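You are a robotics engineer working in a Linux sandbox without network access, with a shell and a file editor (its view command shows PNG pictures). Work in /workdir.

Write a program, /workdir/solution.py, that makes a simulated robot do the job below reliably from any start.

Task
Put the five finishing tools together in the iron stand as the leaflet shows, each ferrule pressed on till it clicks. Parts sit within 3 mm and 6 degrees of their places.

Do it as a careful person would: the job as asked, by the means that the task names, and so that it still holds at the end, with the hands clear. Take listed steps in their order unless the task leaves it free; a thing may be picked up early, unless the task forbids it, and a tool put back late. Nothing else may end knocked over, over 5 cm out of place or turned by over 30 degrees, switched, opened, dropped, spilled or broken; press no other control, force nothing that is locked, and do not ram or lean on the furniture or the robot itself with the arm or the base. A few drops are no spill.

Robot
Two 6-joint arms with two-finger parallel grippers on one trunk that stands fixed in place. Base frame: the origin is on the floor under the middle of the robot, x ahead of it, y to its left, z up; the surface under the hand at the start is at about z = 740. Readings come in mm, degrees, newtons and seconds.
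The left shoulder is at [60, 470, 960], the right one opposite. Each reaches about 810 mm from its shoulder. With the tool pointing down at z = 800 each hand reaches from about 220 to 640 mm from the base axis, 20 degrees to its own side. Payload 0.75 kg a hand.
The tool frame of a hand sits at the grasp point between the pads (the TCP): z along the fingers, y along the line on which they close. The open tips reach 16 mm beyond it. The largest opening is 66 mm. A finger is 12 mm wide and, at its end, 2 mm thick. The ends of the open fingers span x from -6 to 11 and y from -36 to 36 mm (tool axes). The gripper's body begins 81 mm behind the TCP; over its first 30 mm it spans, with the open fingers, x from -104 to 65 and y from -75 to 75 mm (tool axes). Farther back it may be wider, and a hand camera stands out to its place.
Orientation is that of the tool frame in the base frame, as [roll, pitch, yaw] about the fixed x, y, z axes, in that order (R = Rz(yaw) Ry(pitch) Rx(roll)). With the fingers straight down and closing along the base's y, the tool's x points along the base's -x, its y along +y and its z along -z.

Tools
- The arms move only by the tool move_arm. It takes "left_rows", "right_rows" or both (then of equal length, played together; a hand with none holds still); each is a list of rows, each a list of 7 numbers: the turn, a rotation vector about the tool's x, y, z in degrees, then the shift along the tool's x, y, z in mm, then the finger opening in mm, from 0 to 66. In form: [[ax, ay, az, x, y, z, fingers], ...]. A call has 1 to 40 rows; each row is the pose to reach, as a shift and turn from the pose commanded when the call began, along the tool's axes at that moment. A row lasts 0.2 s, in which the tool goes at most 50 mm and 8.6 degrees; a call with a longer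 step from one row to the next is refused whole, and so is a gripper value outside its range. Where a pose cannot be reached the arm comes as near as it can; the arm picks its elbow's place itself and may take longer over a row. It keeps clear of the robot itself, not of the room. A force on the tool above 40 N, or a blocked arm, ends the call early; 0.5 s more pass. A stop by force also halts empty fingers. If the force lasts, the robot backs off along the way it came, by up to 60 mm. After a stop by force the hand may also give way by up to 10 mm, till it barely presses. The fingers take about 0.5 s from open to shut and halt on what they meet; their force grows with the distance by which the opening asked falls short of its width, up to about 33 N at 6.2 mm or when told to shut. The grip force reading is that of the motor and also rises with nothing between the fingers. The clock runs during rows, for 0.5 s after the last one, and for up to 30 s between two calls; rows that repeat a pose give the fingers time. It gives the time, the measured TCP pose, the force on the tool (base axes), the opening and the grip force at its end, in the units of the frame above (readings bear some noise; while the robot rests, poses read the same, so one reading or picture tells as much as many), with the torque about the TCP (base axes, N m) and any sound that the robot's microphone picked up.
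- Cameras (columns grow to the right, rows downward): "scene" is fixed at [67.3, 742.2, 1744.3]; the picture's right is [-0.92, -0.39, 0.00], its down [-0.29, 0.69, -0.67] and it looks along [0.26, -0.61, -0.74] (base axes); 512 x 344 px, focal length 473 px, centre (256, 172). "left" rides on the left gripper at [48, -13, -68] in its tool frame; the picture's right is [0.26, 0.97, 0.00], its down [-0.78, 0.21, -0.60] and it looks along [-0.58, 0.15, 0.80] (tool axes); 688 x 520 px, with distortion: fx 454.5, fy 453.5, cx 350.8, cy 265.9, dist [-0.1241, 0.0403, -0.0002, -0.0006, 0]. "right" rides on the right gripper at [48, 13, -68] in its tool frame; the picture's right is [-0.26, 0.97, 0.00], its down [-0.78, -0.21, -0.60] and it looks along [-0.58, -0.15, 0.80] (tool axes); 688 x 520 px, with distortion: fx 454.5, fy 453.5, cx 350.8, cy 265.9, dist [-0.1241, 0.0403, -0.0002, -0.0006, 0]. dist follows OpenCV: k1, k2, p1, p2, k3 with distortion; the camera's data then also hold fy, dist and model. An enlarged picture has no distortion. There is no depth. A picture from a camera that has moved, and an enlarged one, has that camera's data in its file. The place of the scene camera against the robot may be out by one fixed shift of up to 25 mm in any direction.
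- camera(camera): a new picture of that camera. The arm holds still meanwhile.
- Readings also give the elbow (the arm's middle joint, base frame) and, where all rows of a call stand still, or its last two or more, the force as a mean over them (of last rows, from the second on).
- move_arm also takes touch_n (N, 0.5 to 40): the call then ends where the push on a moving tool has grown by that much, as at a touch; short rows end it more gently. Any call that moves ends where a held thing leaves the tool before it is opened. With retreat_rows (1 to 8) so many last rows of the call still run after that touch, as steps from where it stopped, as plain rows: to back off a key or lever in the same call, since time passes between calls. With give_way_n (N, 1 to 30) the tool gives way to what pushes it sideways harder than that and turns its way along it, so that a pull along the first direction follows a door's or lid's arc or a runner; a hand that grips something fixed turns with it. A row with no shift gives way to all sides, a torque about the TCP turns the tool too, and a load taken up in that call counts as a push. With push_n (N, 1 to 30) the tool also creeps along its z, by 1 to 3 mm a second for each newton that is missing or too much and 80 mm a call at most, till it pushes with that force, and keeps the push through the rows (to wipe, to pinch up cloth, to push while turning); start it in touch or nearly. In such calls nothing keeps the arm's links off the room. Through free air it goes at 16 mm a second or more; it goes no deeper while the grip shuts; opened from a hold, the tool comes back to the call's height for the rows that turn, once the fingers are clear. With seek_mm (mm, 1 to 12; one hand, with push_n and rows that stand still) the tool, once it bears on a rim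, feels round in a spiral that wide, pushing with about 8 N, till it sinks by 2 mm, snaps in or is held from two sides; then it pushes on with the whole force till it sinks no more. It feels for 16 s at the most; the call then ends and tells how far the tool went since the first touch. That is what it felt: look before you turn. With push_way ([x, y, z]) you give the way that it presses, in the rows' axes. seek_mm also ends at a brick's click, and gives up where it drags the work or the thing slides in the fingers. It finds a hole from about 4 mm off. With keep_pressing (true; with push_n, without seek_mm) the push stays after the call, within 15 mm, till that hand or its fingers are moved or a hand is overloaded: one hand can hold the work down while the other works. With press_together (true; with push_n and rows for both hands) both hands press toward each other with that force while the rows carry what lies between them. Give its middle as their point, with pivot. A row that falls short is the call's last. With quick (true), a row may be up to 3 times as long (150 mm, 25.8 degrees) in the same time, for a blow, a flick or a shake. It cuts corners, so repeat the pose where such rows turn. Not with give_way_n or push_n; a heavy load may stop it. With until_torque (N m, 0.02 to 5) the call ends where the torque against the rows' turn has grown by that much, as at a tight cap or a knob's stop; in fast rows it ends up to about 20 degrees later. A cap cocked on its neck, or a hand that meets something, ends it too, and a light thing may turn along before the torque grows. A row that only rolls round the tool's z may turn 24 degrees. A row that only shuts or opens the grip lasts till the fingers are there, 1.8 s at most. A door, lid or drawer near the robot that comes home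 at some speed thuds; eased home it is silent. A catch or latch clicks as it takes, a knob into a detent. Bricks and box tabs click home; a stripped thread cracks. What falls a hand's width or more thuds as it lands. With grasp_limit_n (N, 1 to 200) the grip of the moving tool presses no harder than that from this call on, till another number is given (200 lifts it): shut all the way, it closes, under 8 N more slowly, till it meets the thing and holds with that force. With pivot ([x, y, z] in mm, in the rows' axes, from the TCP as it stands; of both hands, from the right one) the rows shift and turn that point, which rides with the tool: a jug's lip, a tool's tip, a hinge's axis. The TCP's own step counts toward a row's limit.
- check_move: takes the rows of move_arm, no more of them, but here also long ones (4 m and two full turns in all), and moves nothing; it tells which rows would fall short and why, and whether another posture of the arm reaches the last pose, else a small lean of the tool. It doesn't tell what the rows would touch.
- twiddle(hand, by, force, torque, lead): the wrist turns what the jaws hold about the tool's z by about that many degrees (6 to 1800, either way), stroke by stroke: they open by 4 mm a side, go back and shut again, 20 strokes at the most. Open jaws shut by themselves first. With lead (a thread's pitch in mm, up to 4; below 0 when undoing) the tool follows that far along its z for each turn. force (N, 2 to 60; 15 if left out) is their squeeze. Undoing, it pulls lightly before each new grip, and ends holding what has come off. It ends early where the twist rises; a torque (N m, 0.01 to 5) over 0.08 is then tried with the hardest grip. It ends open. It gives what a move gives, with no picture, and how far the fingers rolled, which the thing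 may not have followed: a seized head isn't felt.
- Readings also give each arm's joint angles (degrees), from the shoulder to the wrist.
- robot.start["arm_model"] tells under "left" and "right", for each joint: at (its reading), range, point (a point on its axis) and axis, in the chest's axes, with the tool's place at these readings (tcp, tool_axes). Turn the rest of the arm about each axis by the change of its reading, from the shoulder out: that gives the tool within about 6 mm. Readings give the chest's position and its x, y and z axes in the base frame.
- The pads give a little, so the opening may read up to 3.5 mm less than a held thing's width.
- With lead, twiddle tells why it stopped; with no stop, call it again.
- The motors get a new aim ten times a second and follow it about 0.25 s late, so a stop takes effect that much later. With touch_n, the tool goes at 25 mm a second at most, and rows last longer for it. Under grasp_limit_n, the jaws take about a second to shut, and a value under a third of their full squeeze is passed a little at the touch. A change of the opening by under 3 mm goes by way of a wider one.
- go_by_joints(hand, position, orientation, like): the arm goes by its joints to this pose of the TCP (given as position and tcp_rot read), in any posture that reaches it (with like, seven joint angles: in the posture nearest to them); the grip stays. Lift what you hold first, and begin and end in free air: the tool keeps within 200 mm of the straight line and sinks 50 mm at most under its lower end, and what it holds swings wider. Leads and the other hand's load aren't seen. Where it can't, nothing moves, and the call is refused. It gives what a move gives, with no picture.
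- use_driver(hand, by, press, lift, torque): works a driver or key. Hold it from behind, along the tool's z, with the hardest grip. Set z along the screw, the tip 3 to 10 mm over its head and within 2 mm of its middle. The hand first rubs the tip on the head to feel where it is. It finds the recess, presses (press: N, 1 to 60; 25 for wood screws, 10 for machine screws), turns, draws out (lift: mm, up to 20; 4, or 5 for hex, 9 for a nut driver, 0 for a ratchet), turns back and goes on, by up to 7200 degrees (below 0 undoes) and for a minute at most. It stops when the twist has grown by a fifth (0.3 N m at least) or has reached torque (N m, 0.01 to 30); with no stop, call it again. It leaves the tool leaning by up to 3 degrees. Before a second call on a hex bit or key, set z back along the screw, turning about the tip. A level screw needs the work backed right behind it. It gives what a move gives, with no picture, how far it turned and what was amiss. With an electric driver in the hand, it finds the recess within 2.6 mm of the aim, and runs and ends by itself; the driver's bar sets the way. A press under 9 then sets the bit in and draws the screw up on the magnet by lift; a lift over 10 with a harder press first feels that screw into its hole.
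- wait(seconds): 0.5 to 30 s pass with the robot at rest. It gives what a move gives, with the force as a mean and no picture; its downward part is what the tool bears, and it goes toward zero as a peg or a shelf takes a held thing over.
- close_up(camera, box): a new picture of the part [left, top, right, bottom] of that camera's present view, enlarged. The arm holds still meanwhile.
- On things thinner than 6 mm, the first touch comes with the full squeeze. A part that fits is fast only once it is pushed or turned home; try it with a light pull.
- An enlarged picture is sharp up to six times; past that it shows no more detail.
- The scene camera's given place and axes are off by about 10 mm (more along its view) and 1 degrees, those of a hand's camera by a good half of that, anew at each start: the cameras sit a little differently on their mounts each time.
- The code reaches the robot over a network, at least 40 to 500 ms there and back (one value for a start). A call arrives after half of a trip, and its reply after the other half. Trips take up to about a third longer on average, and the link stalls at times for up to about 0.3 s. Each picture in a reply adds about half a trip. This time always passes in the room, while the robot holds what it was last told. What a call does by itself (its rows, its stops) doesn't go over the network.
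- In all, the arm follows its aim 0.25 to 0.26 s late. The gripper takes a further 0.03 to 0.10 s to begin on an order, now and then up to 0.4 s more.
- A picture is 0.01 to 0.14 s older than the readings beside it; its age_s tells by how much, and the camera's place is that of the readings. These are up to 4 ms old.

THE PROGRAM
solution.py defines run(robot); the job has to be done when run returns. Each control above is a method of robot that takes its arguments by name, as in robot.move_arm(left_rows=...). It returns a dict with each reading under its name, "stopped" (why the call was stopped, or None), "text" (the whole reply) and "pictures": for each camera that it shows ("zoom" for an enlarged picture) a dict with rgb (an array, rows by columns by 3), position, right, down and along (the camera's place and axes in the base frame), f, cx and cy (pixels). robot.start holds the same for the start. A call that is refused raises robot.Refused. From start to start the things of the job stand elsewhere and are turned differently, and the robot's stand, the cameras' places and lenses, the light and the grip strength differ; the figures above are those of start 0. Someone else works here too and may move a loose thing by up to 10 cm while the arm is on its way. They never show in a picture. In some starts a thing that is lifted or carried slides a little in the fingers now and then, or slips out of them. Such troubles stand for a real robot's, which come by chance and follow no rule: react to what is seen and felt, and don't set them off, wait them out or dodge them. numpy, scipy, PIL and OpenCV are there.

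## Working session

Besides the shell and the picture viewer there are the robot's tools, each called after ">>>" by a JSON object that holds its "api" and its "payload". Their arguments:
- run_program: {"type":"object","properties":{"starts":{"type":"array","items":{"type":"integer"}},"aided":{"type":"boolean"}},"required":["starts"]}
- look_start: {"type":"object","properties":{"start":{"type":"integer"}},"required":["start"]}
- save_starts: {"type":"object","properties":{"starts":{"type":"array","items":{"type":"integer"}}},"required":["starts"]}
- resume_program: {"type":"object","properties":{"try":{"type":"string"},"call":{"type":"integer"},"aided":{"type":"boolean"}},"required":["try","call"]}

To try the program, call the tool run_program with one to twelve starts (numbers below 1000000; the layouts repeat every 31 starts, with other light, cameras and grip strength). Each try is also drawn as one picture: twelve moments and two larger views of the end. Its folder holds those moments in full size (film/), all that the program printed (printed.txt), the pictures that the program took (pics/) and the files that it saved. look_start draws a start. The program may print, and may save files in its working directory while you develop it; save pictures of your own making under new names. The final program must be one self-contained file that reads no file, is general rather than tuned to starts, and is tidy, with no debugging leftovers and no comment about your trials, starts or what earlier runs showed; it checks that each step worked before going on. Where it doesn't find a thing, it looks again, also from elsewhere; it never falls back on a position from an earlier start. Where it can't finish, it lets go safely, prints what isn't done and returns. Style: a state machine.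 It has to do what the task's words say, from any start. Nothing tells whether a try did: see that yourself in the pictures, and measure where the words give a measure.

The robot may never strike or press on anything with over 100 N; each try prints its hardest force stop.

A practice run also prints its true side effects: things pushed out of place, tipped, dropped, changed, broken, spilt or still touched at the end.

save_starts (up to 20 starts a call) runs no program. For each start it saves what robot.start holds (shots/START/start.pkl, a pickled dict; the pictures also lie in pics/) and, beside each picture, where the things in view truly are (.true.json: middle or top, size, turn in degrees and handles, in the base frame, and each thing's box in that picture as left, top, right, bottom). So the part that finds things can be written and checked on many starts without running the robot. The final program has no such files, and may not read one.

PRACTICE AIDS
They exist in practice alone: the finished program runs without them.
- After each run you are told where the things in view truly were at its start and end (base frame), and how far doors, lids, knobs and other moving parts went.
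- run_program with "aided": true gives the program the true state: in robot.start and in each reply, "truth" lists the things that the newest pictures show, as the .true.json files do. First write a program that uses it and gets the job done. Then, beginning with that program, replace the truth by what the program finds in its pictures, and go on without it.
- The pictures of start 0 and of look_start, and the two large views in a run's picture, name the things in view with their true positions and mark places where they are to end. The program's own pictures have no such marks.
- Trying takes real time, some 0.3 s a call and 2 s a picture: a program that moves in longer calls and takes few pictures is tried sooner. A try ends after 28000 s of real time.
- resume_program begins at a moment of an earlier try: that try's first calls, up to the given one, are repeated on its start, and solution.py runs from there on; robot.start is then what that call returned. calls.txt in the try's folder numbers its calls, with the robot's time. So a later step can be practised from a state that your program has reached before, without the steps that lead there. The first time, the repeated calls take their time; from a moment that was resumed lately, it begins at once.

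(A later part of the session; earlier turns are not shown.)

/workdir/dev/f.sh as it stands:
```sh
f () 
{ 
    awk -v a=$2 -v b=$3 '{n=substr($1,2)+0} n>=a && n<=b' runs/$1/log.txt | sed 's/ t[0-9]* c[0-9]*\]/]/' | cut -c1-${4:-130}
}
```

```bash
cd /workdir && cat src/j_skill.py
```

```text
# ---------------------------------------------------------------------------------------------------------------------
# Skills: looking, travelling, picking up, setting down and fitting, with one hand at a time
# ---------------------------------------------------------------------------------------------------------------------

class Mishap(Exception):
    """Something went otherwise than planned, so the job takes stock anew."""


ROUGH, FAIR = tolerance(2, 2.5, 3, 4), tolerance(0.9, 0.8, 1.8, 2.5)
HOVER, DIP, MOST_DIPS = 2.9, 4.2, 12        # a part is lined up so high over a mouth, then aimed so deep below it


def excess(error):
    """The largest share of a weighted miss: aside, in height, in tilt or in turn."""
    return max(norm(error[:2]), abs(error[2]), norm(error[3:5]), abs(error[5]))


def squared(kind, tool, T):
    """The pose that a part at T takes when the fingers shut on it: centred between them, and square to them."""
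    local = inv(tool) @ T
    axis = local[:3, 2]
    grip = local[:3, 3] + axis * np.clip((PINCH - local[:3, 3]) @ axis, 0, 2 * kind.shape.middle[2])
    return tool @ pose(turn_onto(axis, unit(axis * [1, 0, 1])), grip * [1, 0, 1]) @ pose(None, -grip) @ local


def likeliest_spot(misses, capture):
    """How far aside of its believed place a mouth is best sought, given the spots at which dips have missed it."""
    spots = np.dstack(np.meshgrid(*[np.linspace(-3, 3, 31) * capture] * 2))
    chance = (1 + (norm(spots) / (0.8 * capture)) ** 2) ** -2.5
    for miss in misses:
        chance *= 1 - 0.7 * np.exp(-(norm(spots - miss) / capture) ** 4)
    return np.r_[spots.reshape(-1, 2)[cv2.GaussianBlur(chance, (0, 0), 4).argmax()], 0]


class Worker:
    def __init__(self, robot):
        self.robot = robot
        self.world = World(robot)
        self.hands = self.world.hands
        self.hand = self.hands[0]
        self.hint = None            # where something was last known to be before it went missing

    def obstacles(self, *without):
        return Obstacles([thing for thing in self.world.things if not thing.holder and thing not in without],
                         self.world.chart)

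    # Looking

    def look(self, thorough=False):
        side = self.hand.side
        shot = self.world.digest(self.hand, self.robot.camera(camera=side)["pictures"][side])
        self.world.discover(shot, thorough)
        return shot

    def look_closely(self, point, radius):
        """Takes an enlarged picture of so many mm round a point, as far as that is in view."""
        hand, lens = self.hand, self.hand.lens
        point = apply(inv(hand.camera()), point)
        half = np.clip(radius * lens.focal[0] / max(point[2], 40) / lens.size[1], 0.09, 0.4) * lens.size
        middle = np.clip(lens.project(point), half, lens.size - half)
        box = np.rint([*middle - half, *middle + half]).astype(int).tolist()
        return self.world.digest(hand, self.robot.close_up(camera=hand.side, box=box)["pictures"]["zoom"])

    def study(self, head):
        """Looks closely at a head to tell its motif. Tells whether it is still taken to be what it was."""
        kind = head.kind
        shot = self.look_closely(head.middle, 36)
        if head in self.world.things:
            self.world.identify(shot, head)
        return head in self.world.things and head.kind is kind

    def go_to_view(self, point, distance, toward=-UP):
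        """Brings the camera of the handier hand to where it sees a point. Tells whether one could."""
        obstacles = self.obstacles()
        hands = [self.hand] if self.hand.load else self.hands
        views = [(*plan_view(hand, obstacles, point, distance, unit(toward)), hand) for hand in hands]
        q, cost, hand = min(views, key=lambda view: view[1] + 1.0 * (view[2] is not self.hand))
        if np.isfinite(cost):
            self.use(hand)
            self.travel(q, None if hand.load else OPEN)
        return np.isfinite(cost)

    # Moving

    def verify(self, done):
        """Raises a mishap where a move was stopped, or the load is gone or is held by a narrower end."""
        hand = self.hand
        if not done:
            hand.regain(10 * (hand.tool()[2, :3] if hand.load else -UP))
            raise Mishap("the move was stopped")
        if hand.slipped:
            raise Mishap("the part slipped out")
        if hand.load and hand.width < hand.hold - 3:
            hand.hold = hand.width
            self.world.put(hand.load, hand.load.caught(), 2, holder=hand)
            raise Mishap("the part has slid")

    def use(self, hand):
        if hand is not self.hand:
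            self.travel(PARKED)
            self.hand = hand

    def travel(self, q, opening=None):
        hand = self.hand
        balls = gripper_balls(max(hand.width, opening or 0))
        if hand.load:
            balls = np.r_[balls, load_balls(hand.load.kind, hand.load.local)]
        path = plan_path(hand, self.obstacles(), q, balls) if within_limits(q) else None
        if path is None:
            raise Mishap("there is no way")
        legs = [[via] for via, before in zip(path, [hand.q, *path]) if norm(via - before) > 1e-6]
        if opening is not None and len(legs) > 1 and opening != hand.opening:
            self.verify(hand.follow(legs[:1]))
            legs = legs[1:]
        hand.opening = hand.opening if opening is None else opening
        self.verify(hand.follow(legs))

    def glide(self, tool):
        """Goes straight to a tool pose near by."""
        start = self.hand.tool()
        path = self.hand.joints(np.array([nudged(start, gap(start, tool) * share) for share in (1 / 3, 2 / 3, 1)]))
        if not within_limits(path, -2 * DEG).all():
            raise Mishap("that is out of reach")
        self.verify(self.hand.follow([path], 12))

    def miss(self, tool, point):
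        """The nudge about a point (tool frame) that would bring the tool to a pose."""
        return gap(self.hand.tool() @ pose(None, point), tool @ pose(None, point))

    def steer(self, tool, point, weights, tries):
        """Nudges the tool till its weighted miss of a pose is small."""
        hand, distances = self.hand, []
        for _ in range(tries):
            error = weights @ self.miss(tool, point)
            if excess(error) < 1:
                return
            distances.append(norm(self.miss(tool, point)[:3]))
            if len(distances) > 2 and min(distances[-3:]) > max(5, 0.7 * distances[-3]):
                hand.trim = np.zeros(6)
                raise Mishap("the hand is held up")
            self.verify(hand.nudge(cheapest_change(weights @ hand.motion(apply(hand.tool(), point)), error)))

    def approach(self, tool, point, way, stations, tolerances=ROUGH):
        """Closes in on a tool pose along a direction, making good the miss at each of some distances short of it."""
        for left in stations:
            via = shifted(tool, -way * left)
            if norm(self.miss(via, point)[:3]) > 7:
                self.glide(via)
            self.steer(via, point, np.diag(1 / (ROUGH if left else tolerances)), 4 if left else 10)

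    def back_off(self):
        start = self.hand.tool()
        for distance in (7, 20, BACK_OFF):
            if within_limits(self.hand.joints(backed(start, distance))):
                self.glide(backed(start, distance))

    def rise(self, *heights):
        start = self.hand.tool()
        for height in heights:
            if within_limits(self.hand.joints(shifted(start, height * UP))):
                self.glide(shifted(start, height * UP))

    # Picking up and setting down

    def room_at(self, tool, obstacles, opening):
        """The room that is left at a tool pose and on the way to it."""
        way = np.array([backed(tool, distance) for distance in (0, 10, 22, 37)])
        return obstacles.room(way, gripper_balls(opening)).min()

    def widest(self, tool, part, narrowest):
        """As wide an opening as leaves room."""
        obstacles, lowest = self.obstacles(part), headroom(tool, gripper_balls(0)) - 1
        for opening in narrowest + np.array([12, 8, 4]):
            if self.room_at(tool, obstacles, opening) > 3 and headroom(tool, gripper_balls(opening)) > lowest:
                return opening
        return narrowest

    def confirm(self, part, grasp, planned, may_hide=False):
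        """Looks whether a part is still where its grasp was planned."""
        self.hint = part.middle
        seen = self.look().fits.get(part) or self.look_closely(part.middle, 45).fits.get(part)
        if not seen and (part.misses or not may_hide):
            part.misses += 1
            raise Mishap("the part is not to be seen")
        drift = gap(planned, part.pose @ grasp)
        if norm(drift[:3]) > 5 or norm(drift[3:]) > 7 * DEG:
            part.failed_grips = part.failed_grips[:-1]
            raise Mishap("the part has moved")

    def grip(self, part, pick):
        """Goes to a part, makes sure that it is still there and shuts the fingers on it."""
        self.use(pick.hand)
        hand, kind, planned = self.hand, part.kind, part.pose @ pick.grasp
        part.failed_grips.append(planned)
        opening = self.widest(planned, part, pick.span + 6)
        room = self.room_at(planned, self.obstacles(part), opening)
        self.travel(hand.joints(backed(planned, BACK_OFF)), opening)
        self.confirm(part, pick.grasp, planned)
        if kind.name in HEADS and part.loose and not self.study(part):
            raise Mishap("it is another head")
        clear = np.clip(22 - apply(inv(pick.grasp), kind.shape.corners)[:, 2].min(), 8, BACK_OFF)
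        self.approach(part.pose @ pick.grasp, PINCH, planned[:3, 2], [clear])
        self.confirm(part, pick.grasp, planned, may_hide=len(part.failed_grips) > 1)     # it was seen just before
        tool = part.pose @ pick.grasp
        if self.room_at(tool, self.obstacles(part), opening) < min(room, 0) - 4:
            raise Mishap("something is in the way")
        tool = shifted(tool, UP * max(0, 0.3 - headroom(tool, gripper_balls(pick.width))))
        stations = [left for left in (18, 5) if left < clear - 4] + [0]
        self.approach(tool, PINCH, tool[:3, 2], stations, kind.grip_tolerance)
        self.verify(hand.set_fingers(0))
        if abs(hand.width + 1.5 - pick.width) > min(3.5, 0.4 * pick.width):
            self.verify(hand.set_fingers(opening))
            raise Mishap("the fingers missed the part")
        hand.load, hand.hold, part.source = part, hand.width, part.source if part.fitted else part.pose
        self.world.put(part, squared(kind, hand.tool(), part.pose), 1.5, holder=hand)

    def push_aside(self, part, shove):
        """Slides a part over the table with the shut fingers."""
        self.use(shove.hand)
        hand, planned = self.hand, part.pose @ shove.grasp
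        self.travel(hand.joints(backed(planned, BACK_OFF)), 30)
        self.look()
        start = part.pose @ shove.grasp
        if part.misses or norm(gap(planned, start)[:3]) > 5:
            raise Mishap("the part has moved")
        self.verify(hand.set_fingers(1))
        self.approach(start, PINCH, start[:3, 2], [25, 8, 0], FAIR)
        self.hint = apply(shove.result, part.kind.shape.middle)
        self.world.forget(part)
        way = unit(shove.stroke)
        self.approach(shifted(start, shove.stroke), PINCH, way, np.arange(0, norm(shove.stroke), 6)[::-1])
        self.glide(shifted(hand.tool(), 4 * (UP - way)))
        self.back_off()
        self.verify(hand.set_fingers(30))

    def let_go(self, T, give, fitted=False):
        hand, part = self.hand, self.hand.load
        opening = self.widest(hand.tool(), part, hand.width + 7.5)
        hand.load = None
        self.world.put(part, T, give, fitted=fitted)
        self.hint = part.middle
        self.verify(hand.set_fingers(opening))
        self.back_off()

    def set_down(self, rest):
        """Lowers the held part onto the table till it goes no farther, and lets go of it."""
        hand, part, held = self.hand, self.hand.load, self.hand.load.local
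        tool = lambda: rest @ inv(part.local)
        off = lambda: part.middle - apply(rest, part.kind.shape.middle)
        if part.misses > 1 or part.troubles > 3:
            return self.feel_down(tool())
        self.travel(hand.joints(shifted(tool(), 22 * UP)))
        self.look()
        if part.misses > 1 or part.shifted_from(held):
            raise Mishap("the held part has shifted")
        low = min(headroom(tool(), gripper_balls(hand.width)), 0)
        self.approach(shifted(tool(), -low * UP), apply(part.local, part.kind.shape.middle), -UP, (8, 2.5))
        for _ in range(3):
            if off()[2] + low < -0.5 or self.press(tool(), off()[2] + low + 1.5, FAIR) < 0.5:
                break
        self.let_go(shifted(rest, off() * [1, 1, 0]), 2.5)

    def feel_down(self, tool):
        """Lowers a part that may hang otherwise than believed till the hand stalls, and leaves it to be found anew."""
        hand, part = self.hand, self.hand.load
        above = hand.joints(np.array([shifted(tool, height * UP) for height in (60, 35, 22)]))
        self.travel(above[within_limits(above).argmax()])
        stalls = 0
        for _ in range(20):
            left = (hand.tool() - tool)[2, 3]
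            if left > 0.5 and stalls < 2:
                stalls = stalls + 1 if self.press(tool, min(left + 1.5, 6), FAIR) < 1 else 0
        self.let_go(part.pose, 5)
        self.world.forget(part)

    def put_back(self):
        """Sets the held part down where it came from, or else wherever it can be let go of."""
        hand, part, obstacles = self.hand, self.hand.load, self.obstacles()
        cost = gripping_cost(hand, obstacles, part.source[None] @ inv(part.local), hand.width, -2)[0]
        self.set_down(part.source if np.isfinite(cost) else lowest_pose(hand, obstacles, part))

    def press(self, tool, step, tolerances):
        """Pushes the held part down by a step, on the upright line through a tool pose. Tells how far it went."""
        hand, part = self.hand, self.hand.load
        before = part.pose[2, 3]
        error = self.miss(tool, part.local[:3, 3])
        error[2] = -step
        J = hand.motion(part.pose[:3, 3])
        self.verify(hand.nudge(cheapest_change(J / tolerances[:, None], error / tolerances), False))
        return before - part.pose[2, 3]

    # Fitting

    def look_at_joint(self, mouth):
        """Looks how the held part stands to the mouth that it is to enter."""
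        part, held = self.hand.load, self.hand.load.local
        radius = 22 if part.kind is FERRULE else 40
        if part.kind is HANDLE or not self.look_closely(mouth[:3, 3] + 0.3 * radius * UP, radius).fits.get(part):
            self.look()
        if part.misses > 2 or part.shifted_from(held):
            raise Mishap("the held part has shifted")

    def enter(self, place):
        """Lines the held part up just over its place and dips it, time and again, till it goes in."""
        hand, part = self.hand, self.hand.load
        kind = part.kind
        tolerances = tolerance(0.22 + 0.44 * kind.capture, 1.9, 2, 2.5 if kind.fold else 15)
        mouth = lambda: place() @ pose(None, kind.depth * UP)
        tool = lambda shift: shifted(mouth(), shift) @ inv(part.local)
        off = lambda: (part.pose - mouth())[:3, 3]
        self.approach(tool(0 * UP), part.local[:3, 3], -UP, [11])
        if kind is FERRULE:
            self.look_at_joint(mouth())
        self.approach(tool(0 * UP), part.local[:3, 3], -UP, [5])
        misses = []
        for _ in range(MOST_DIPS):
            self.look_at_joint(mouth())
            aside = likeliest_spot(misses, kind.capture)
            dip = hand.motion(part.pose[:3, 3])[:3, 1]          # the shoulder alone dips the most steadily
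            weights = np.diag(1 / tolerances)
            weights[:2, 2] = -dip[:2] / dip[2] / tolerances[:2]
            self.steer(tool(aside + dip / dip[2] * HOVER), part.local[:3, 3], weights, 10)
            self.verify(hand.nudge(np.eye(6)[1] * -(off()[2] + DIP) / dip[2], False))
            spot = off()[:2]
            if off()[2] > -2 and (norm(spot - aside[:2]) < 1.3 * kind.capture or abs(off()[2]) > 1):
                self.press(tool(np.r_[spot, 0]), 3.5, tolerances / [1, 1, 2, 1, 1, 1])
            if off()[2] < -2:
                return
            misses.append(spot)
            self.verify(hand.nudge(np.eye(6)[1] * (HOVER + 0.5 - off()[2]) / dip[2], False))
        raise Mishap("the part does not go in")

    def push_home(self, place):
        """Pushes the held part down till it sits, and a ferrule till it has clicked."""
        hand, part = self.hand, self.hand.load
        tolerances = tolerance(0.6, 0.8, 1.2, 0.8 if part.kind.fold else 8)
        left = lambda: (part.pose - place())[2, 3]
        extra, clicks = 0.0, hand.clicks
        for _ in range(16):
            went = self.press(place() @ inv(part.local), np.clip(left() + 2.5, 2.5, 5) + extra, tolerances)
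            part.clicked |= hand.clicks > clicks
            extra += 2 * (went < 0.7)
            sits = part.clicked if part.kind is FERRULE else left() < 2 and went < 0.7
            if sits or extra > 8 or left() < -3:
                break
        self.verify(hand.nudge(np.zeros(6), False))
        part.clicked |= hand.clicks > clicks
```

```bash
cd /workdir && cat src/k_job.py
```

```text
# ---------------------------------------------------------------------------------------------------------------------
# The job, as a state machine: each state does its work and returns the next one
# ---------------------------------------------------------------------------------------------------------------------

# The leaflet's steps. A slot is a kind of part and the number of a socket.
STEPS = [[(HANDLE, k) for k in range(5)], [(FERRULE, k) for k in range(5)],
         *[[(HEADS[TOOLS[k][1]], k) for k in group] for group in ((0, 1, 2), (3, 4))]]
SLOTS = [slot for step in STEPS for slot in step]
SURVEY = [[(470, 70), (480, 230), (560, 130), (570, 320), (460, 410), (320, 380), (310, 220), (310, 60)],
          [(470, 40), (310, -30), (320, -210), (470, -210), (600, -230), (570, -60)]]
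MOST_STATES, MOST_MISHAPS, MOST_SEARCHES, MOST_SHOVES, MOST_MENDS, MOST_REVIEWS = 700, 40, 3, 8, 5, 6


def slot_name(kind, k):
    return f"the {TOOLS[k][0]} tool's {kind.name}"


def suits(part, slot):
    return part.kind is slot[0] and (part.kind is not HANDLE or part.colour == COLOURS[slot[1]])


def upright(T, origin):
    return pose(turn_onto(T[:3, 2], UP) @ T[:3, :3], origin)


class Job(Worker):
    def __init__(self, robot):
        super().__init__(robot)
        self.fitted = {}                            # the part in each slot that is filled
        self.faults = {}                            # what was amiss with each at its last check
        self.mends = dict.fromkeys(SLOTS, 0)
        self.shots = []                             # the pictures that the chart is carved from
        self.reachable = set()                      # the parts that are known not to get out of reach
        self.part = self.pick = None                # the part at hand and its grasp
        self.slot = self.turn = None                # where it is to go, and in which of the turns that look alike
        self.mishaps = self.searches = self.shoves = self.reviews = self.stand_doubts = 0

    def run(self):
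        state = self.begin
        for _ in range(MOST_STATES):
            try:
                state = state()
            except (Mishap, self.robot.Refused):
                self.mishaps += 1
                state = self.recover if self.mishaps <= MOST_MISHAPS else None
            if state is None:
                break
        self.finish()

    # What belongs where

    def planned_place(self, kind, k):
        height = HANDLE.seat + (kind.seat if kind is not HANDLE else 0)
        return self.world.stand.pose @ pose(None, (SOCKETS[k], 0, height))

    def bearers(self, kind, k):
        """The fitted parts under a slot, from the bottom up."""
        return [self.fitted[slot] for slot in SLOTS[:SLOTS.index((kind, k))] if slot[1] == k and slot in self.fitted]

    def place(self, kind, k):
        """Where a part belongs, given where the top of its bearer is."""
        T = self.planned_place(kind, k)
        for bearer in self.bearers(kind, k)[-1:]:
            T[:2, 3] = apply(bearer.pose, 2 * bearer.kind.shape.middle)[:2]
        return T

    def goal(self):
        return self.place(*self.slot) @ self.turn

    def loose(self):
        return [thing for thing in self.world.things if thing.loose]

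    def candidates(self, slot):
        return sorted((part for part in self.loose() if suits(part, slot)), key=lambda part: not part.certain)

    def doubtful(self, part):
        return not part.certain or part.kind.name in HEADS and len(self.world.all(part.kind)) > 1

    def open_slots(self):
        return [slot for slot in SLOTS if slot not in self.fitted]

    def missing(self):
        slots = self.open_slots()
        ferrules = sum(kind is FERRULE for kind, _ in slots)
        return [slot for slot in slots
                if sum(part.certain for part in self.candidates(slot)) < (ferrules if slot[0] is FERRULE else 1)]

    # Finding

    def begin(self):
        for hand in self.hands:
            hand.jump(PARKED)
        return self.survey

    def survey_view(self, thorough=False):
        shot = self.look(thorough)
        for head in [thing for thing in self.loose() if thing.kind.name in HEADS]:
            wanted = head.close_looks < 2 + thorough or thorough and self.doubtful(head)
            if wanted and head in self.world.things and shot.plainly_shows(head):
                self.study(head)
        return shot.shed()

    def survey(self):
        """Looks over the whole table with both hands, and charts it."""
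        shots = []
        for hand, spots in zip(self.hands, SURVEY):
            self.use(hand)
            for spot in spots:
                q, cost = plan_view(hand, self.obstacles(), np.r_[spot, TABLE], 330, -UP)
                if np.isfinite(cost):
                    self.travel(q)
                    shots.append(self.survey_view())
        self.shots = shots
        self.world.draw_chart(shots)
        return self.find_stand

    def find_stand(self):
        """Makes sure of the stand and of the end at which its label is."""
        world = self.world
        for attempt in range(12):
            if world.stand_known:
                world.anchor()
                return self.choose
            if world.stand:
                side = 1 if attempt % 2 else -1
                point = apply(world.stand.pose, [85 * side, 24 * side, 20])
                found = self.go_to_view(point, 260 + 10 * attempt, -UP - side * world.stand.pose[:3, 1])
            else:
                found = self.go_to_view(np.array([430 + 90 * (attempt % 2), 300 - 80 * (attempt // 2), TABLE]), 380)
            if found:
                self.look()
        return None

    def search_views(self):
        """Where to look for missing parts: at doubtful ones, round where one was last known to be, then all over."""
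        for thing in self.loose():
            if self.doubtful(thing):
                yield thing.middle, 220, -UP
                yield thing.middle, 220, -UP - 0.7 * thing.pose[:3, 2] * [1, 1, 0] + [0.2, 0.2, 0]
        if self.hint is not None:
            for step in ((0, 0), (0, 110), (-110, 0), (0, -110), (90, 0)):
                yield np.r_[self.hint[:2] + step, TABLE], 280, -UP
        slant = 0.35 * rz(2.1 * self.searches)[0]
        for spot in itertools.chain(*SURVEY):
            yield np.r_[spot, TABLE] - 90 * slant, 300, slant - UP

    def search(self):
        self.searches += 1
        shots = []
        for view in self.search_views():
            if self.missing() and self.go_to_view(*view):
                shots.append(self.survey_view(thorough=True))
        if not self.fitted:
            self.world.draw_chart(self.shots + shots)
        if not self.missing():
            self.searches = 0
        return self.choose

    # Choosing

    def best_pick(self, part, fits=NO_FIT, obstacles=None, count=3000):
        obstacles = obstacles or self.obstacles(part)
        if part.kind is FERRULE and part.pose[2, 2] < 0.5:      # either end of a lying one may become its top
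            twins = [Thing(FERRULE, part.pose @ T) for T in (np.eye(4), pose(rx(np.pi), 2 * FERRULE.shape.middle))]
            part.local = min(twins, key=lambda twin: Pick(self.hands, obstacles, twin, fits, count).cost).pose
        return Pick(self.hands, obstacles, part, fits, count + self.mishaps)

    def fitting_costs(self, slot, obstacles):
        return [fitting_costs(hand, obstacles, slot[0], self.place(*slot)) for hand in self.hands]

    def take(self, part, pick, slot=None):
        self.part, self.pick, self.slot = part, pick, slot if pick.width == part.kind.width else None
        return self.pick_up

    def choose(self):
        """Chooses the next part of the leaflet's present step, and the grasp for it."""
        world, slots = self.world, self.open_slots()
        if not slots:
            return self.review
        if not world.stand_known:
            return self.find_stand
        step = next([slot for slot in step if slot in slots] for step in STEPS if set(step) & set(slots))
        ready = [slot for slot in step if self.candidates(slot)]
        if self.missing() and self.searches < MOST_SEARCHES + 2 * (not ready):
            return self.search
        if not ready:
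            return None
        state = self.fetch_early() if step[0][0] is HANDLE else None
        if state:
            return state
        options = []
        for slot in ready[:1] if step[0][0] is FERRULE else ready:
            fits = self.fitting_costs(slot, self.obstacles())
            for part in self.candidates(slot):
                pick = self.best_pick(part, fits)
                options.append((pick.cost + 1.5 * (pick.hand is not self.hand), part, pick, slot))
                if options[-1][0] < 6:
                    return self.take(part, pick, slot)
        cost, part, pick, slot = min(options, key=lambda option: option[0])
        return self.take(part, pick, slot) if cost < 16 else self.work_free(part, slot)

    def fetch_early(self):
        """Takes up a part that will be out of reach once the tools stand in the way."""
        tools = [Thing(kind, self.planned_place(kind, k)) for kind, k in STEPS[0] + STEPS[2]]
        for part in self.loose():
            if part.kind is not HANDLE and part.certain and part not in self.reachable:
                stays = [thing for thing in self.world.things if thing.kind is not HANDLE and thing is not part]
                later = Obstacles(stays + tools[:5 if part.kind is FERRULE else 8], self.world.chart)
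                if part.relays < 2 and self.best_pick(part, obstacles=later).cost > 15 + 4 * part.relays:
                    state = self.work_free(part, None)
                    if state:
                        return state
                self.reachable.add(part)
        return None

    def work_free(self, part, slot):
        """Takes up a part that is hard to get at, or first a neighbour that is in the way, or pushes it aside."""
        pick = self.best_pick(part, count=12000)
        hardship = pick.cost - 4 * part.relays
        for other in sorted(self.loose(), key=lambda other: norm(other.middle - part.middle))[1:4]:
            if hardship > 18 and other.relays < 3 and norm(other.middle - part.middle) < 140:
                without = self.best_pick(part, obstacles=self.obstacles(part, other), count=12000)
                if without.cost < min(pick.cost - 5, 35) and self.best_pick(other).cost < min(pick.cost, 35):
                    return self.take(other, self.best_pick(other))
        if hardship + 2 * len(part.failed_grips) > 25 and self.shoves < MOST_SHOVES:
            shove = Shove(self.hands, self.obstacles(part), part, 30000 + self.shoves)
            if shove.cost < hardship - 3:
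                self.part, self.pick, self.slot = part, shove, None
                return self.shove
        return self.take(part, pick, slot) if pick.cost < HOPELESS else None

    # Handling

    def pick_up(self):
        self.turn = None
        self.grip(self.part, self.pick)
        self.rise(8, 35)
        return self.weigh_up

    def shove(self):
        self.shoves, self.searches = self.shoves + 1, 0
        self.push_aside(self.part, self.pick)
        self.look()
        return self.choose

    def weigh_up(self):
        """Sees how the part lies in the hand, and whether it can be fitted so."""
        part = self.part
        if part.kind.name in HEADS:
            self.study(part)
        if part.kind.name not in HEADS or part.misses:
            self.look()
        if part.misses > 1 and part.relays < 3:
            self.slot = None
        return self.fit if self.choose_turn() < 7 + 5 * part.relays else self.relay

    def choose_turn(self):
        """Chooses in which of its like turns the held part is best fitted, and tells the cost of that."""
        part = self.part
        if not self.slot or not suits(part, self.slot):
            return np.inf
        turns = alike(part.kind, np.eye(4))
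        tools = self.place(*self.slot) @ turns @ inv(part.local)
        costs = gripping_cost(self.hand, self.obstacles(), tools, part.kind.width, 0.0)
        self.turn = turns[costs.argmin()]
        return costs.min() + max(blindness(self.hand, part.kind, inv(part.local)) - 2.5, 0)

    def relay(self):
        """Sets the part down where it can be taken up better, unless it can be fitted as well straight away."""
        part, now = self.part, self.obstacles()
        things = [thing for thing in self.world.things if not thing.holder]
        later = Obstacles(things + [Thing(HANDLE, self.planned_place(*slot)) for slot in STEPS[0]], self.world.chart)
        slot = next(slot for slot in self.open_slots() + SLOTS if suits(part, slot))
        cost, rest = plan_relay(self.hands, self.hand, now, later, part.kind, inv(part.local),
                                self.fitting_costs(slot, now))
        if self.choose_turn() < cost + 3:
            return self.fit
        part.relays, self.turn = part.relays + 1, None
        if rest is None:
            self.put_back()
        else:
            self.set_down(rest)
        self.look()
        return self.choose

    def fit(self):
        """Carries the part over its place and enters it."""
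        part, held = self.part, self.part.local
        self.travel(self.hand.joints(shifted(self.goal(), (part.kind.depth + 20) * UP) @ inv(held)))
        if not (self.look().fits.get(self.world.stand) or self.fitted or self.stand_doubts):
            return self.doubt_stand
        if part.shifted_from(held):
            raise Mishap("the held part has shifted")
        self.enter(self.goal)
        return self.seat

    def doubt_stand(self):
        """Looks whether the empty stand is still where it was. If not, puts the part back and finds it anew."""
        stand = self.world.stand
        self.stand_doubts += 1
        for aside in (-70, 70):
            if self.go_to_view(stand.middle + [aside, 0, 0], 360) and self.look().fits.get(stand):
                return self.fit
        self.turn = None
        self.put_back()
        self.world.forget(stand)
        return self.choose

    def depth(self):
        """How deep the held part is in its place, or over it; minus infinity where it is elsewhere."""
        off = None if self.turn is None else (self.part.pose - self.goal())[:3, 3]
        return self.part.kind.depth - off[2] if off is not None and norm(off[:2]) < 6 else -np.inf

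    def seat(self):
        self.push_home(self.goal)
        if self.depth() < self.part.kind.safe_depth and not self.part.clicked:
            raise Mishap("the part sticks")
        return self.release

    def release(self):
        """Leaves the part in its place. All but a ferrule sink home by their own weight."""
        part, left = self.part, self.part.kind.depth - self.depth()
        T = upright(part.pose, self.goal()[:3, 3])
        proud = part.kind is FERRULE and not part.clicked
        self.fitted[self.slot], self.turn = part, None
        self.let_go(shifted(T, proud * np.clip(left, 0, 10) * UP), 6 if proud or left > 2.5 else 1.5, fitted=True)
        return self.check

    # Checking

    def fault(self, slot):
        """What is amiss with a fitted part, if anything."""
        part = self.fitted[slot]
        off = inv(self.planned_place(*slot)) @ part.pose
        if norm(off[:2, 3]) > 5 or off[2, 2] < 0.98 or off[2, 3] > part.kind.depth - 1:
            return "out"
        home = part.clicked or self.mends[slot] > 1 and off[2, 3] < 0.8       # a click may go unheard
        if not home if part.kind is FERRULE else off[2, 3] > 3:
            return "high"
        if part.kind.fold and abs(wrap(heading(off[:2, 0]), 2 * np.pi / part.kind.fold)) > 3 * DEG:
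            return "turned"
        return None

    def inspect(self, slot):
        """Looks at a fitted part from where the hand is, and tells its fault."""
        part = self.fitted[slot]
        seen = self.look().fits.get(part)
        if part.kind is not HANDLE or not seen:
            seen = self.look_closely(part.middle, 40).fits.get(part) or seen
        return self.fault(slot) if seen else "out"

    def check(self):
        """Looks whether the part sits as it should. What is in doubt from close by is judged anew from above."""
        slot = self.slot
        part, fault = self.fitted[slot], self.inspect(slot)
        sidelong = part.kind.fold and unit(self.hand.camera()[:3, 3] - part.middle)[2] < 0.35
        for side in (-0.6, 0.6, 0):
            toward = side * self.world.stand.pose[:3, 1] - UP
            if (sidelong or fault == "out") and self.go_to_view(part.middle, 200, toward):
                self.world.put(part, upright(part.pose, (*self.place(*slot)[:2, 3], part.pose[2, 3])), 3, fitted=True)
                fault, sidelong = self.inspect(slot), False
        self.faults[slot] = fault
        if fault == "out":
            self.hint = part.middle
            self.world.forget(self.fitted.pop(slot))
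        elif fault and self.mends[slot] < MOST_MENDS:
            return self.mend
        return self.choose

    def mend(self):
        """Takes a fitted part again where it sits, to push it home or to turn it right."""
        slot = self.slot
        part = self.part = self.fitted[slot]
        self.mends[slot] += 1
        goal = nearest_alike(part.kind, self.place(*slot), part.pose)
        obstacles, grasps = self.obstacles(part, *self.bearers(*slot)), part.kind.grasps.reshape(-1, 4, 4)
        costs = np.array([sum(gripping_cost(hand, obstacles, T @ grasps, part.kind.width, 0) for T in (part.pose, goal))
                          + blindness(hand, part.kind, grasps) + part.kind.fouling.ravel() for hand in self.hands])
        costs += aversion(part, part.pose @ grasps)
        if not np.isfinite(costs.min()):
            return self.choose
        which, best = np.unravel_index(costs.argmin(), costs.shape)
        width = part.kind.width
        self.grip(part, SimpleNamespace(hand=self.hands[which], grasp=grasps[best], width=width, span=width))
        del self.fitted[slot]
        self.turn = inv(self.place(*slot)) @ goal
        self.look_closely(part.middle, 36)
        if part.kind.fold:
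            start, weights = part.pose, np.diag(1 / tolerance(1.2, 1.5, 2, 1))
            change = gap(start, shifted(self.goal(), UP * max(part.kind.depth - self.depth(), 1.5)))
            for share in np.linspace(0, 1, int(norm(change[3:]) / (7 * DEG)) + 2)[1:]:
                self.steer(nudged(start, share * change) @ inv(part.local), part.local[:3, 3], weights, 6)
        return self.seat

    def review(self):
        """Looks over all five tools once more."""
        self.reviews += 1
        for slot in SLOTS[-5:]:
            head = self.fitted[slot]
            if self.go_to_view(head.middle, 200):
                self.look()
                self.look_closely(head.middle, 40)
            if (head.misses > 1 or self.fault(slot)) and self.mends[slot] < MOST_MENDS and self.reviews < MOST_REVIEWS:
                self.slot = slot
                return self.check
        return None

    # When things go wrong

    def recover(self):
        """Gets clear after a mishap and takes stock."""
        hand, part, world = self.hand, self.hand.load, self.world
        if part and self.depth() > (-25 if hand.slipped else part.kind.safe_depth):
            return self.release
        if hand.slipped:
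            self.hint, hand.load = part.middle, None
            world.forget(part)
        elif part:
            part.troubles += 1
            self.rise(8, 35)
            self.slot = self.slot if part.troubles % 2 else None
            return self.weigh_up
        if hand.opening < 10:
            self.verify(hand.set_fingers(30))
        self.back_off()
        self.look()
        for thing in self.loose():
            if thing.misses > 1:
                world.forget(thing)
        return self.check if self.slot in self.fitted else self.choose if self.shots else self.survey

    def finish(self):
        """Lets go of whatever is held, takes the hands clear and tells what is not done."""
        for _ in range(3):
            try:
                if self.hand.load and self.depth() > self.part.kind.safe_depth:
                    self.release()
                elif self.hand.load and not self.hand.slipped:
                    self.put_back()
                self.hand.load = None
                for hand in sorted(self.hands, key=lambda hand: hand is not self.hand):
                    self.hand = hand
                    self.travel(WITHDRAWN[hand.side])
                break
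            except (Mishap, self.robot.Refused):
                continue
        undone = [slot_name(*slot) for slot in SLOTS if slot not in self.fitted or self.faults.get(slot)]
        if undone:
            print("Not done:", ", ".join(undone))


def run(robot):
    Job(robot).run()
```

```bash
cd /workdir && . dev/f.sh; f 041_start187 650 790 170; echo; f 041_start193 505 600 170
```

```text
[650]   press 4.9 went 3.0 [-0.3  0.2  0.6 -0.0  0.0  0.1] F [-1.9  3.1  4.6]
[651]   press 2.5 went 0.2 [-0.6  0.3  0.8 -0.5 -0.0 -0.6] F [ 2.2 -1.4 -1.9]
[652] RELEASE depth 20.7
[657] CHECK 
[658]  pic144 wide l stan:0.86/0.2 yell^:0.63/0.8 star^:0.65/0.1 ring^:0.70/0.4 ferr^:0.89/0.0 ferr^:0.86/0.2 ferr^:0.91/0.4
[659]  pic145 zoom l stan:0.86/0.0 yell^:0.71/0.6 star^:0.72/0.2 ring^:0.74/0.4 ferr^:0.95/0.0 ferr^:0.90/0.1
[659]   fault the yellow tool's ring None [-1.3 -0.1 -0.7] tilt 0.2
[659] CHOOSE 
[659] PICK bar[ 571.3 -141.2  762.0] right cost 13.9 w13 lean 35f cant 3 slot
[662]  pic146 wide r 
[663]  pic147 zoom r 
[663] MISHAP grip the part is not to be seen
[663] RECOVER 
[667]  pic148 wide r bar:x1
[667] CHOOSE 
[667] PICK bar[ 571.3 -141.2  762.0] right cost 15.4 w13 lean 39 cant -1 slot
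[669]  pic149 wide r bar:x1
[670]  pic150 zoom r bar:x1
[670] MISHAP grip the part is not to be seen
[670] RECOVER 
[674]   forget bar [ 571.3 -141.2  762.0]
[674]  pic151 wide r stan:0.78/0.7 star^:0.81/1.2 ferr^:0.72/0.1 bar:x2
[674] CHOOSE 
[674] SEARCH ["the green tool's bar"]
[676]  pic152 wide r stan:0.76/0.0
[676]   new bar [ 567.8 -146.8  762.6] tilt 30
[677]  pic153 zoom r bar:0.68/1.8
[677]   ident bar [ 571.3 -140.8  762.9] 1 | 0.8 0.4 3.9 1.2 1.3
[677] CHOOSE 
[677] PICK bar[ 571.3 -140.8  762.9] right cost 13.6 w13 lean 32f cant 1 slot
[680]  pic154 wide r bar:0.62/0.3
[681]  pic155 zoom r bar:0.67/0.2
[681]   ident bar [ 571.2 -140.9  762.9] 2 | 2.0 0.7 7.6 2.0 0.3
[683]  pic156 wide r bar:0.61/0.1
[699]   steer 1.6 10 [-1.0 -1.0  0.3  1.7  3.1  0.1]
[701]   width 10.3
[703] WEIGH_UP 
[704]  pic157 zoom r bar*:x1
[704]   ident bar [ 570.8 -140.8  796.9] 2 | 2.0 0.7 7.6 2.0 0.3
[705]  pic158 wide r bar*:0.49/8.2
[705]   turn cost inf lean 28f cant 5 pinch at [-6.1 -1.5 21.0]
[705] RELAY 
[705]   turn cost inf lean 28f cant 5 pinch at [-6.1 -1.5 21.0]
[705]   set down [ 334.4 -169.9  742.1]
[707]  pic159 wide r bar*:0.53/0.3
[710] MISHAP press the part slipped out
[710] RECOVER 
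[710]   forget bar [ 321.5 -150.8  750.0]
[711] STOPPED stopped in row 1 (right hand): the held thing left the tool; the commanded pose is now the measured one
[713] MISHAP recover the move was stopped
[713] RECOVER 
[719]  pic160 wide r 
[719] CHOOSE 
[719] SEARCH ["the green tool's bar"]
[721]  pic161 wide r 
[723]  pic162 wide r stan:0.91/0.7 red^:0.73/0.5 yell^:0.82/0.7 cros:0.73/0.0 ring^:0.66/0.7 ferr^:0.89/0.1 ferr^:0.89/0.1
[725]  pic163 wide r 
[725]   new bar [ 308.3 -140.8  749.7] tilt 73
[726]  pic164 zoom r bar:0.68/0.1
[726]   ident bar [ 310.5 -144.7  749.6] 1 | 0.1 0.2 4.6 0.3 0.6
[726] CHOOSE 
[726] PICK bar[ 310.5 -144.7  749.6] right cost 8.2 w13 lean 90f cant 0 slot
[728]  pic165 wide r bar:0.69/0.7
[729]  pic166 zoom r bar:0.66/0.1
[729]   ident bar [ 309.8 -144.3  749.7] 2 | 0.0 0.4 9.0 0.5 1.1
[731]  pic167 wide r bar:0.66/0.2
[735]   steer 0.7 2 [ 0.4  0.6  0.4  0.3 -0.1 -0.3]
[737]   width 11.4
[739] WEIGH_UP 
[740]  pic168 zoom r bar*:0.53/0.6
[740]   ident bar [ 310.7 -142.9  787.3] 3 | -1.9 -2.3 12.2 -1.5 0.1
[740]   turn cost inf lean 90f cant 1 pinch at [ 0.4  0.1 28.5]
[740] RELAY 
[740]   turn cost inf lean 90f cant 1 pinch at [ 0.4  0.1 28.5]
[740]   set down [330.1 -14.4 742.1]
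[743]  pic169 wide r bar*:0.57/0.1 cros:0.78/0.0
[747]   press 4.9 went 3.4 [ 0.2  0.3  0.1  0.2  0.1 -0.2] F [-1.4 -2.6  4.8]
[748]   press 1.4 went 0.1 [ 0.0  0.0  0.3  0.2  0.1 -0.1] F [ -6.2 -10.0   6.1]
[754]  pic170 wide r tria:0.68/0.1 bar:0.71/0.4 cros:0.76/0.0
[754] CHOOSE 
[754] PICK bar[349.7   0.1 749.3] left cost 2.5 w13 lean 62f cant 0 slot
[757]  pic171 wide l bar:0.63/0.1
[758]  pic172 zoom l bar:0.54/0.3
[758]   ident bar [349.7   0.6 749.9] 4 | -4.9 -4.3 16.1 -3.3 -1.2
[760]  pic173 wide l bar:0.63/0.2
[769]   steer 0.9 7 [ 0.4  0.5  0.7  1.0 -1.4  0.1]
[771]   width 11.7
[773] WEIGH_UP 
[774]  pic174 zoom l bar*:0.58/4.1
[774]   ident bar [350.0  -0.9 781.9] 5 | -9.4 -11.4 18.3 -7.2 -5.5
[774]   turn cost 1.3 lean 57f cant -2 pinch at [-1.5  0.8 29.9]
[774] FIT the green tool's bar
[777]  pic175 wide l stan:0.82/0.2 gree^:0.66/0.4 blue^:0.60/0.5 bar*:0.69/0.1 star^:0.60/0.5 ring^:0.69/0.1 ferr^:0.82/0.0 ferr^:0.82/0.1 ferr^:0.92/0.5
[781]  pic176 zoom l stan:0.79/0.1 bar*:0.63/3.2 ferr^:0.71/0.0 ferr^:0.90/0.1

[505] CHECK 
[506]  pic116 wide l stan:0.67/2.5 red^:0.81/0.6 star^:0.72/0.1 ring^:0.71/0.5 ferr^:0.76/0.0 ferr^:0.86/0.1
[507]  pic117 zoom l stan:0.89/0.4 red^:0.76/0.4 star^:0.76/0.1 ring^:0.70/0.2 ferr^:0.85/0.1 ferr^:0.89/0.0
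[507]   fault the yellow tool's ring None [-0.3  0.6 -0.3] tilt 0.0
[507] CHOOSE 
[507] PICK bar[ 289.9 -136.6  749.9] left cost 3.1 w13 lean 72f cant 0 slot
[510]  pic118 wide l cros:0.83/0.1
[511]  pic119 zoom l 
[511] MISHAP grip the part is not to be seen
[511] RECOVER 
[515]  pic120 wide l cros:0.75/0.1 bar:0.53/1.2
[515] CHOOSE 
[515] PICK bar[ 289.9 -137.7  750.7] left cost 4.0 w13 lean 77 cant 0 slot
[517]  pic121 wide l bar:0.61/2.7
[518]  pic122 zoom l bar:0.55/0.2
[518]   ident bar [ 290.4 -139.8  746.1] 4 | 8.0 6.5 17.4 7.2 12.5
[520]  pic123 wide l bar:0.73/0.4
[520] MISHAP grip the part has moved
[520] RECOVER 
[524]  pic124 wide l bar:0.82/0.0
[524] CHOOSE 
[524] PICK bar[ 290.5 -139.5  746.3] left cost 5.1 w13 lean 74 cant 0 slot
[526]  pic125 wide l bar:0.82/0.0
[527]  pic126 zoom l bar:0.73/0.1
[527]   ident bar [ 290.4 -139.3  746.1] 5 | 11.7 10.0 22.3 10.8 16.4
[530]  pic127 wide l bar:0.75/0.1
[533]   steer 0.6 2 [ 0.6  0.2 -0.2  0.6  0.2  0.0]
[535]   width 11.2
[537] WEIGH_UP 
[538]  pic128 zoom l bar*:0.65/0.6
[538]   ident bar [ 290.1 -139.1  780.4] 5 | 11.7 10.0 22.3 10.8 16.4
[538]   turn cost 2.1 lean 71 cant -0 pinch at [ 0.2 -0.1 28.7]
[538] FIT the green tool's bar
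[540]  pic129 wide l bar*:0.63/2.1 ring^:0.81/0.2 ferr^:0.85/0.3
[544]  pic130 zoom l gree^:0.74/0.1 bar*:0.63/0.3 ring^:0.70/0.1 ferr^:0.76/0.1 ferr^:0.93/1.0
[545]   steer 0.7 1 [-0.2  0.1 -0.7  0.2 -1.3  1.5]
[546]   dip [-0.2  1.1 -4.5]
[546] SEAT depth 4.5
[547]   press 5.0 went 2.9 [ -0.1   0.6 -12.7   0.9  -1.3   1.2] F [-1.3  0.8  3.3]
[548]   press 5.0 went 2.8 [ 0.2  0.0 -9.9  1.0 -1.5  1.0] F [-1.4  2.8  4.4]
[549]   press 5.0 went 5.2 [ 0.1 -0.8 -4.7  0.7 -1.3  0.9] F [-2.7  5.3  4.2]
[550]   press 5.0 went 3.8 [ 0.1  0.4 -0.9  1.0 -1.3  1.2] F [-1.9  2.9  3.3]
[551]   press 3.4 went 0.7 [-0.6  0.7 -0.2  1.3 -0.9  1.2] F [-0.5  1.8  4.3]
[552] RELEASE depth 19.6
[557] CHECK 
[558]  pic131 wide l yell^:0.97/0.9 red^:0.93/0.1 bar^:0.58/1.0 star^:0.73/0.1 ring^:0.79/0.0 ferr^:0.63/0.1 ferr^:0.68/0.6 ferr^:0.64/0.1 ferr^:0.61/0.6
[559]  pic132 zoom l yell^:0.78/0.8 bar^:0.68/0.4 ring^:0.81/0.1 ferr^:0.63/0.8 ferr^:0.81/0.1 ferr^:0.60/0.1
[559]   fault the green tool's bar turned [-0.3  1.1 -0.3] tilt 0.2 yaw 4.6
[562]  pic133 wide l stan:0.69/0.2 yell^:0.81/0.4 red^:0.76/0.3 blue^:0.53/0.6 gree^:0.62/0.1 tria:0.67/0.0 bar^:0.72/0.7 star^:0.72/0.7 cros:0.66/0.1 ring^:0.67/0.1 ferr
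[563]  pic134 zoom l stan:0.81/0.7 yell^:0.89/0.1 blue^:0.65/0.4 gree^:0.72/0.2 whit^:0.67/0.1 bar^:0.65/0.7 cros:0.88/0.1 ring^:0.56/0.0 ferr^:0.90/0.0 ferr^:0.89/0.1 fe
[563]   fault the green tool's bar turned [0.4 0.7 0.0] tilt 0.4 yaw 3.4
[563] MEND the green tool's bar
[566]  pic135 wide l stan:0.75/0.2 yell^:0.80/0.2 red^:0.78/0.1 blue^:0.80/0.3 bar^:0.68/0.2 star^:0.72/0.3 ring^:0.72/0.1 ferr^:0.80/0.1 ferr^:0.80/0.2 ferr^:0.90/0.1 fe
[569]  pic136 wide l stan:0.75/0.1 red^:0.74/0.1 gree^:0.74/0.2 bar^:0.69/0.1 star^:0.56/0.2 ring^:0.72/0.1 ferr^:0.76/0.1 ferr^:0.85/0.1 ferr^:0.88/0.1
[573]   steer 0.9 2 [ 0.0  0.1  0.7  0.5 -0.7  0.4]
[575]   width 11.3
[576]  pic137 zoom l bar*:0.62/2.3 ring^:0.68/0.0 ferr^:0.92/0.1
[582]   steer 1.0 6 [-0.2 -0.6  0.5 -1.1  1.7 -0.2]
[582] SEAT depth 19.0
[583]   press 3.5 went 0.6 [-2.8 -0.7 -0.4 -0.7  1.5 -0.1] F [ 0.4 -3.1  0.5]
[584] RELEASE depth 19.5
[589] CHECK 
[590]  pic138 wide l stan:0.73/0.0 yell^:0.76/0.1 red^:0.76/0.1 blue^:0.81/0.1 gree^:0.73/0.1 bar^:0.62/0.6 star^:0.69/0.0 ring^:0.73/0.0 ferr^:0.76/0.0 ferr^:0.82/0.0 fe
[591]  pic139 zoom l stan:0.69/0.1 yell^:0.61/0.1 blue^:0.83/0.0 gree^:0.62/0.1 bar^:0.63/0.6 ring^:0.75/0.0 ferr^:0.89/0.0 ferr^:0.86/0.0 ferr^:0.94/0.1
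[591]   fault the green tool's bar None [ 0.4  0.9 -0.1] tilt 0.3 yaw 0.5
[591] CHOOSE 
[591] PICK cross[350.9 -60.7 748.2] right cost 2.7 w13 lean 66f cant 0 slot
[594]  pic140 wide r stan:0.63/0.0 blue^:0.67/0.0 whit^:0.82/0.1 cros:0.72/0.1
[595]  pic141 zoom r cros:0.68/0.1
[595]   ident cross [350.9 -60.7 748.4] 4 | 12.7 13.4 10.2 20.5 10.9
[597]  pic142 wide r blue^:0.66/0.0 whit^:0.87/0.0 cros:0.70/0.1
[600]   steer 0.4 1 [-0.2 -0.0 -0.3  0.2  0.1  0.0]
```

```bash
cd /workdir && sed -n '468,486p' runs/041_start187/calls.txt | cut -c1-330; echo; sed -n '426,433p' runs/041_start187/calls.txt | cut -c1-330; ls runs/041_start187 | head -20
```

```text
468 794.7 s move_arm
469 795.8 s move_arm
470 797.0 s move_arm
471 798.0 s move_arm
472 799.2 s move_arm
473 800.2 s move_arm
474 801.3 s move_arm
475 802.3 s move_arm
476 803.4 s move_arm
477 804.7 s move_arm
478 805.7 s move_arm
479 807.6 s move_arm
480 807.9 s camera
481 810.9 s move_arm
482 811.2 s camera
483 813.4 s move_arm
484 814.4 s move_arm
485 816.2 s move_arm
486 816.6 s camera

426 715.1 s camera
427 717.9 s move_arm
428 718.3 s camera
429 720.5 s move_arm
430 721.6 s move_arm
431 722.7 s move_arm
432 724.6 s move_arm
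433 726.6 s move_arm
calls.txt
chart.npz
film
film.png
log.txt
nudges.txt
pics
printed.txt
snap
solution.py
```

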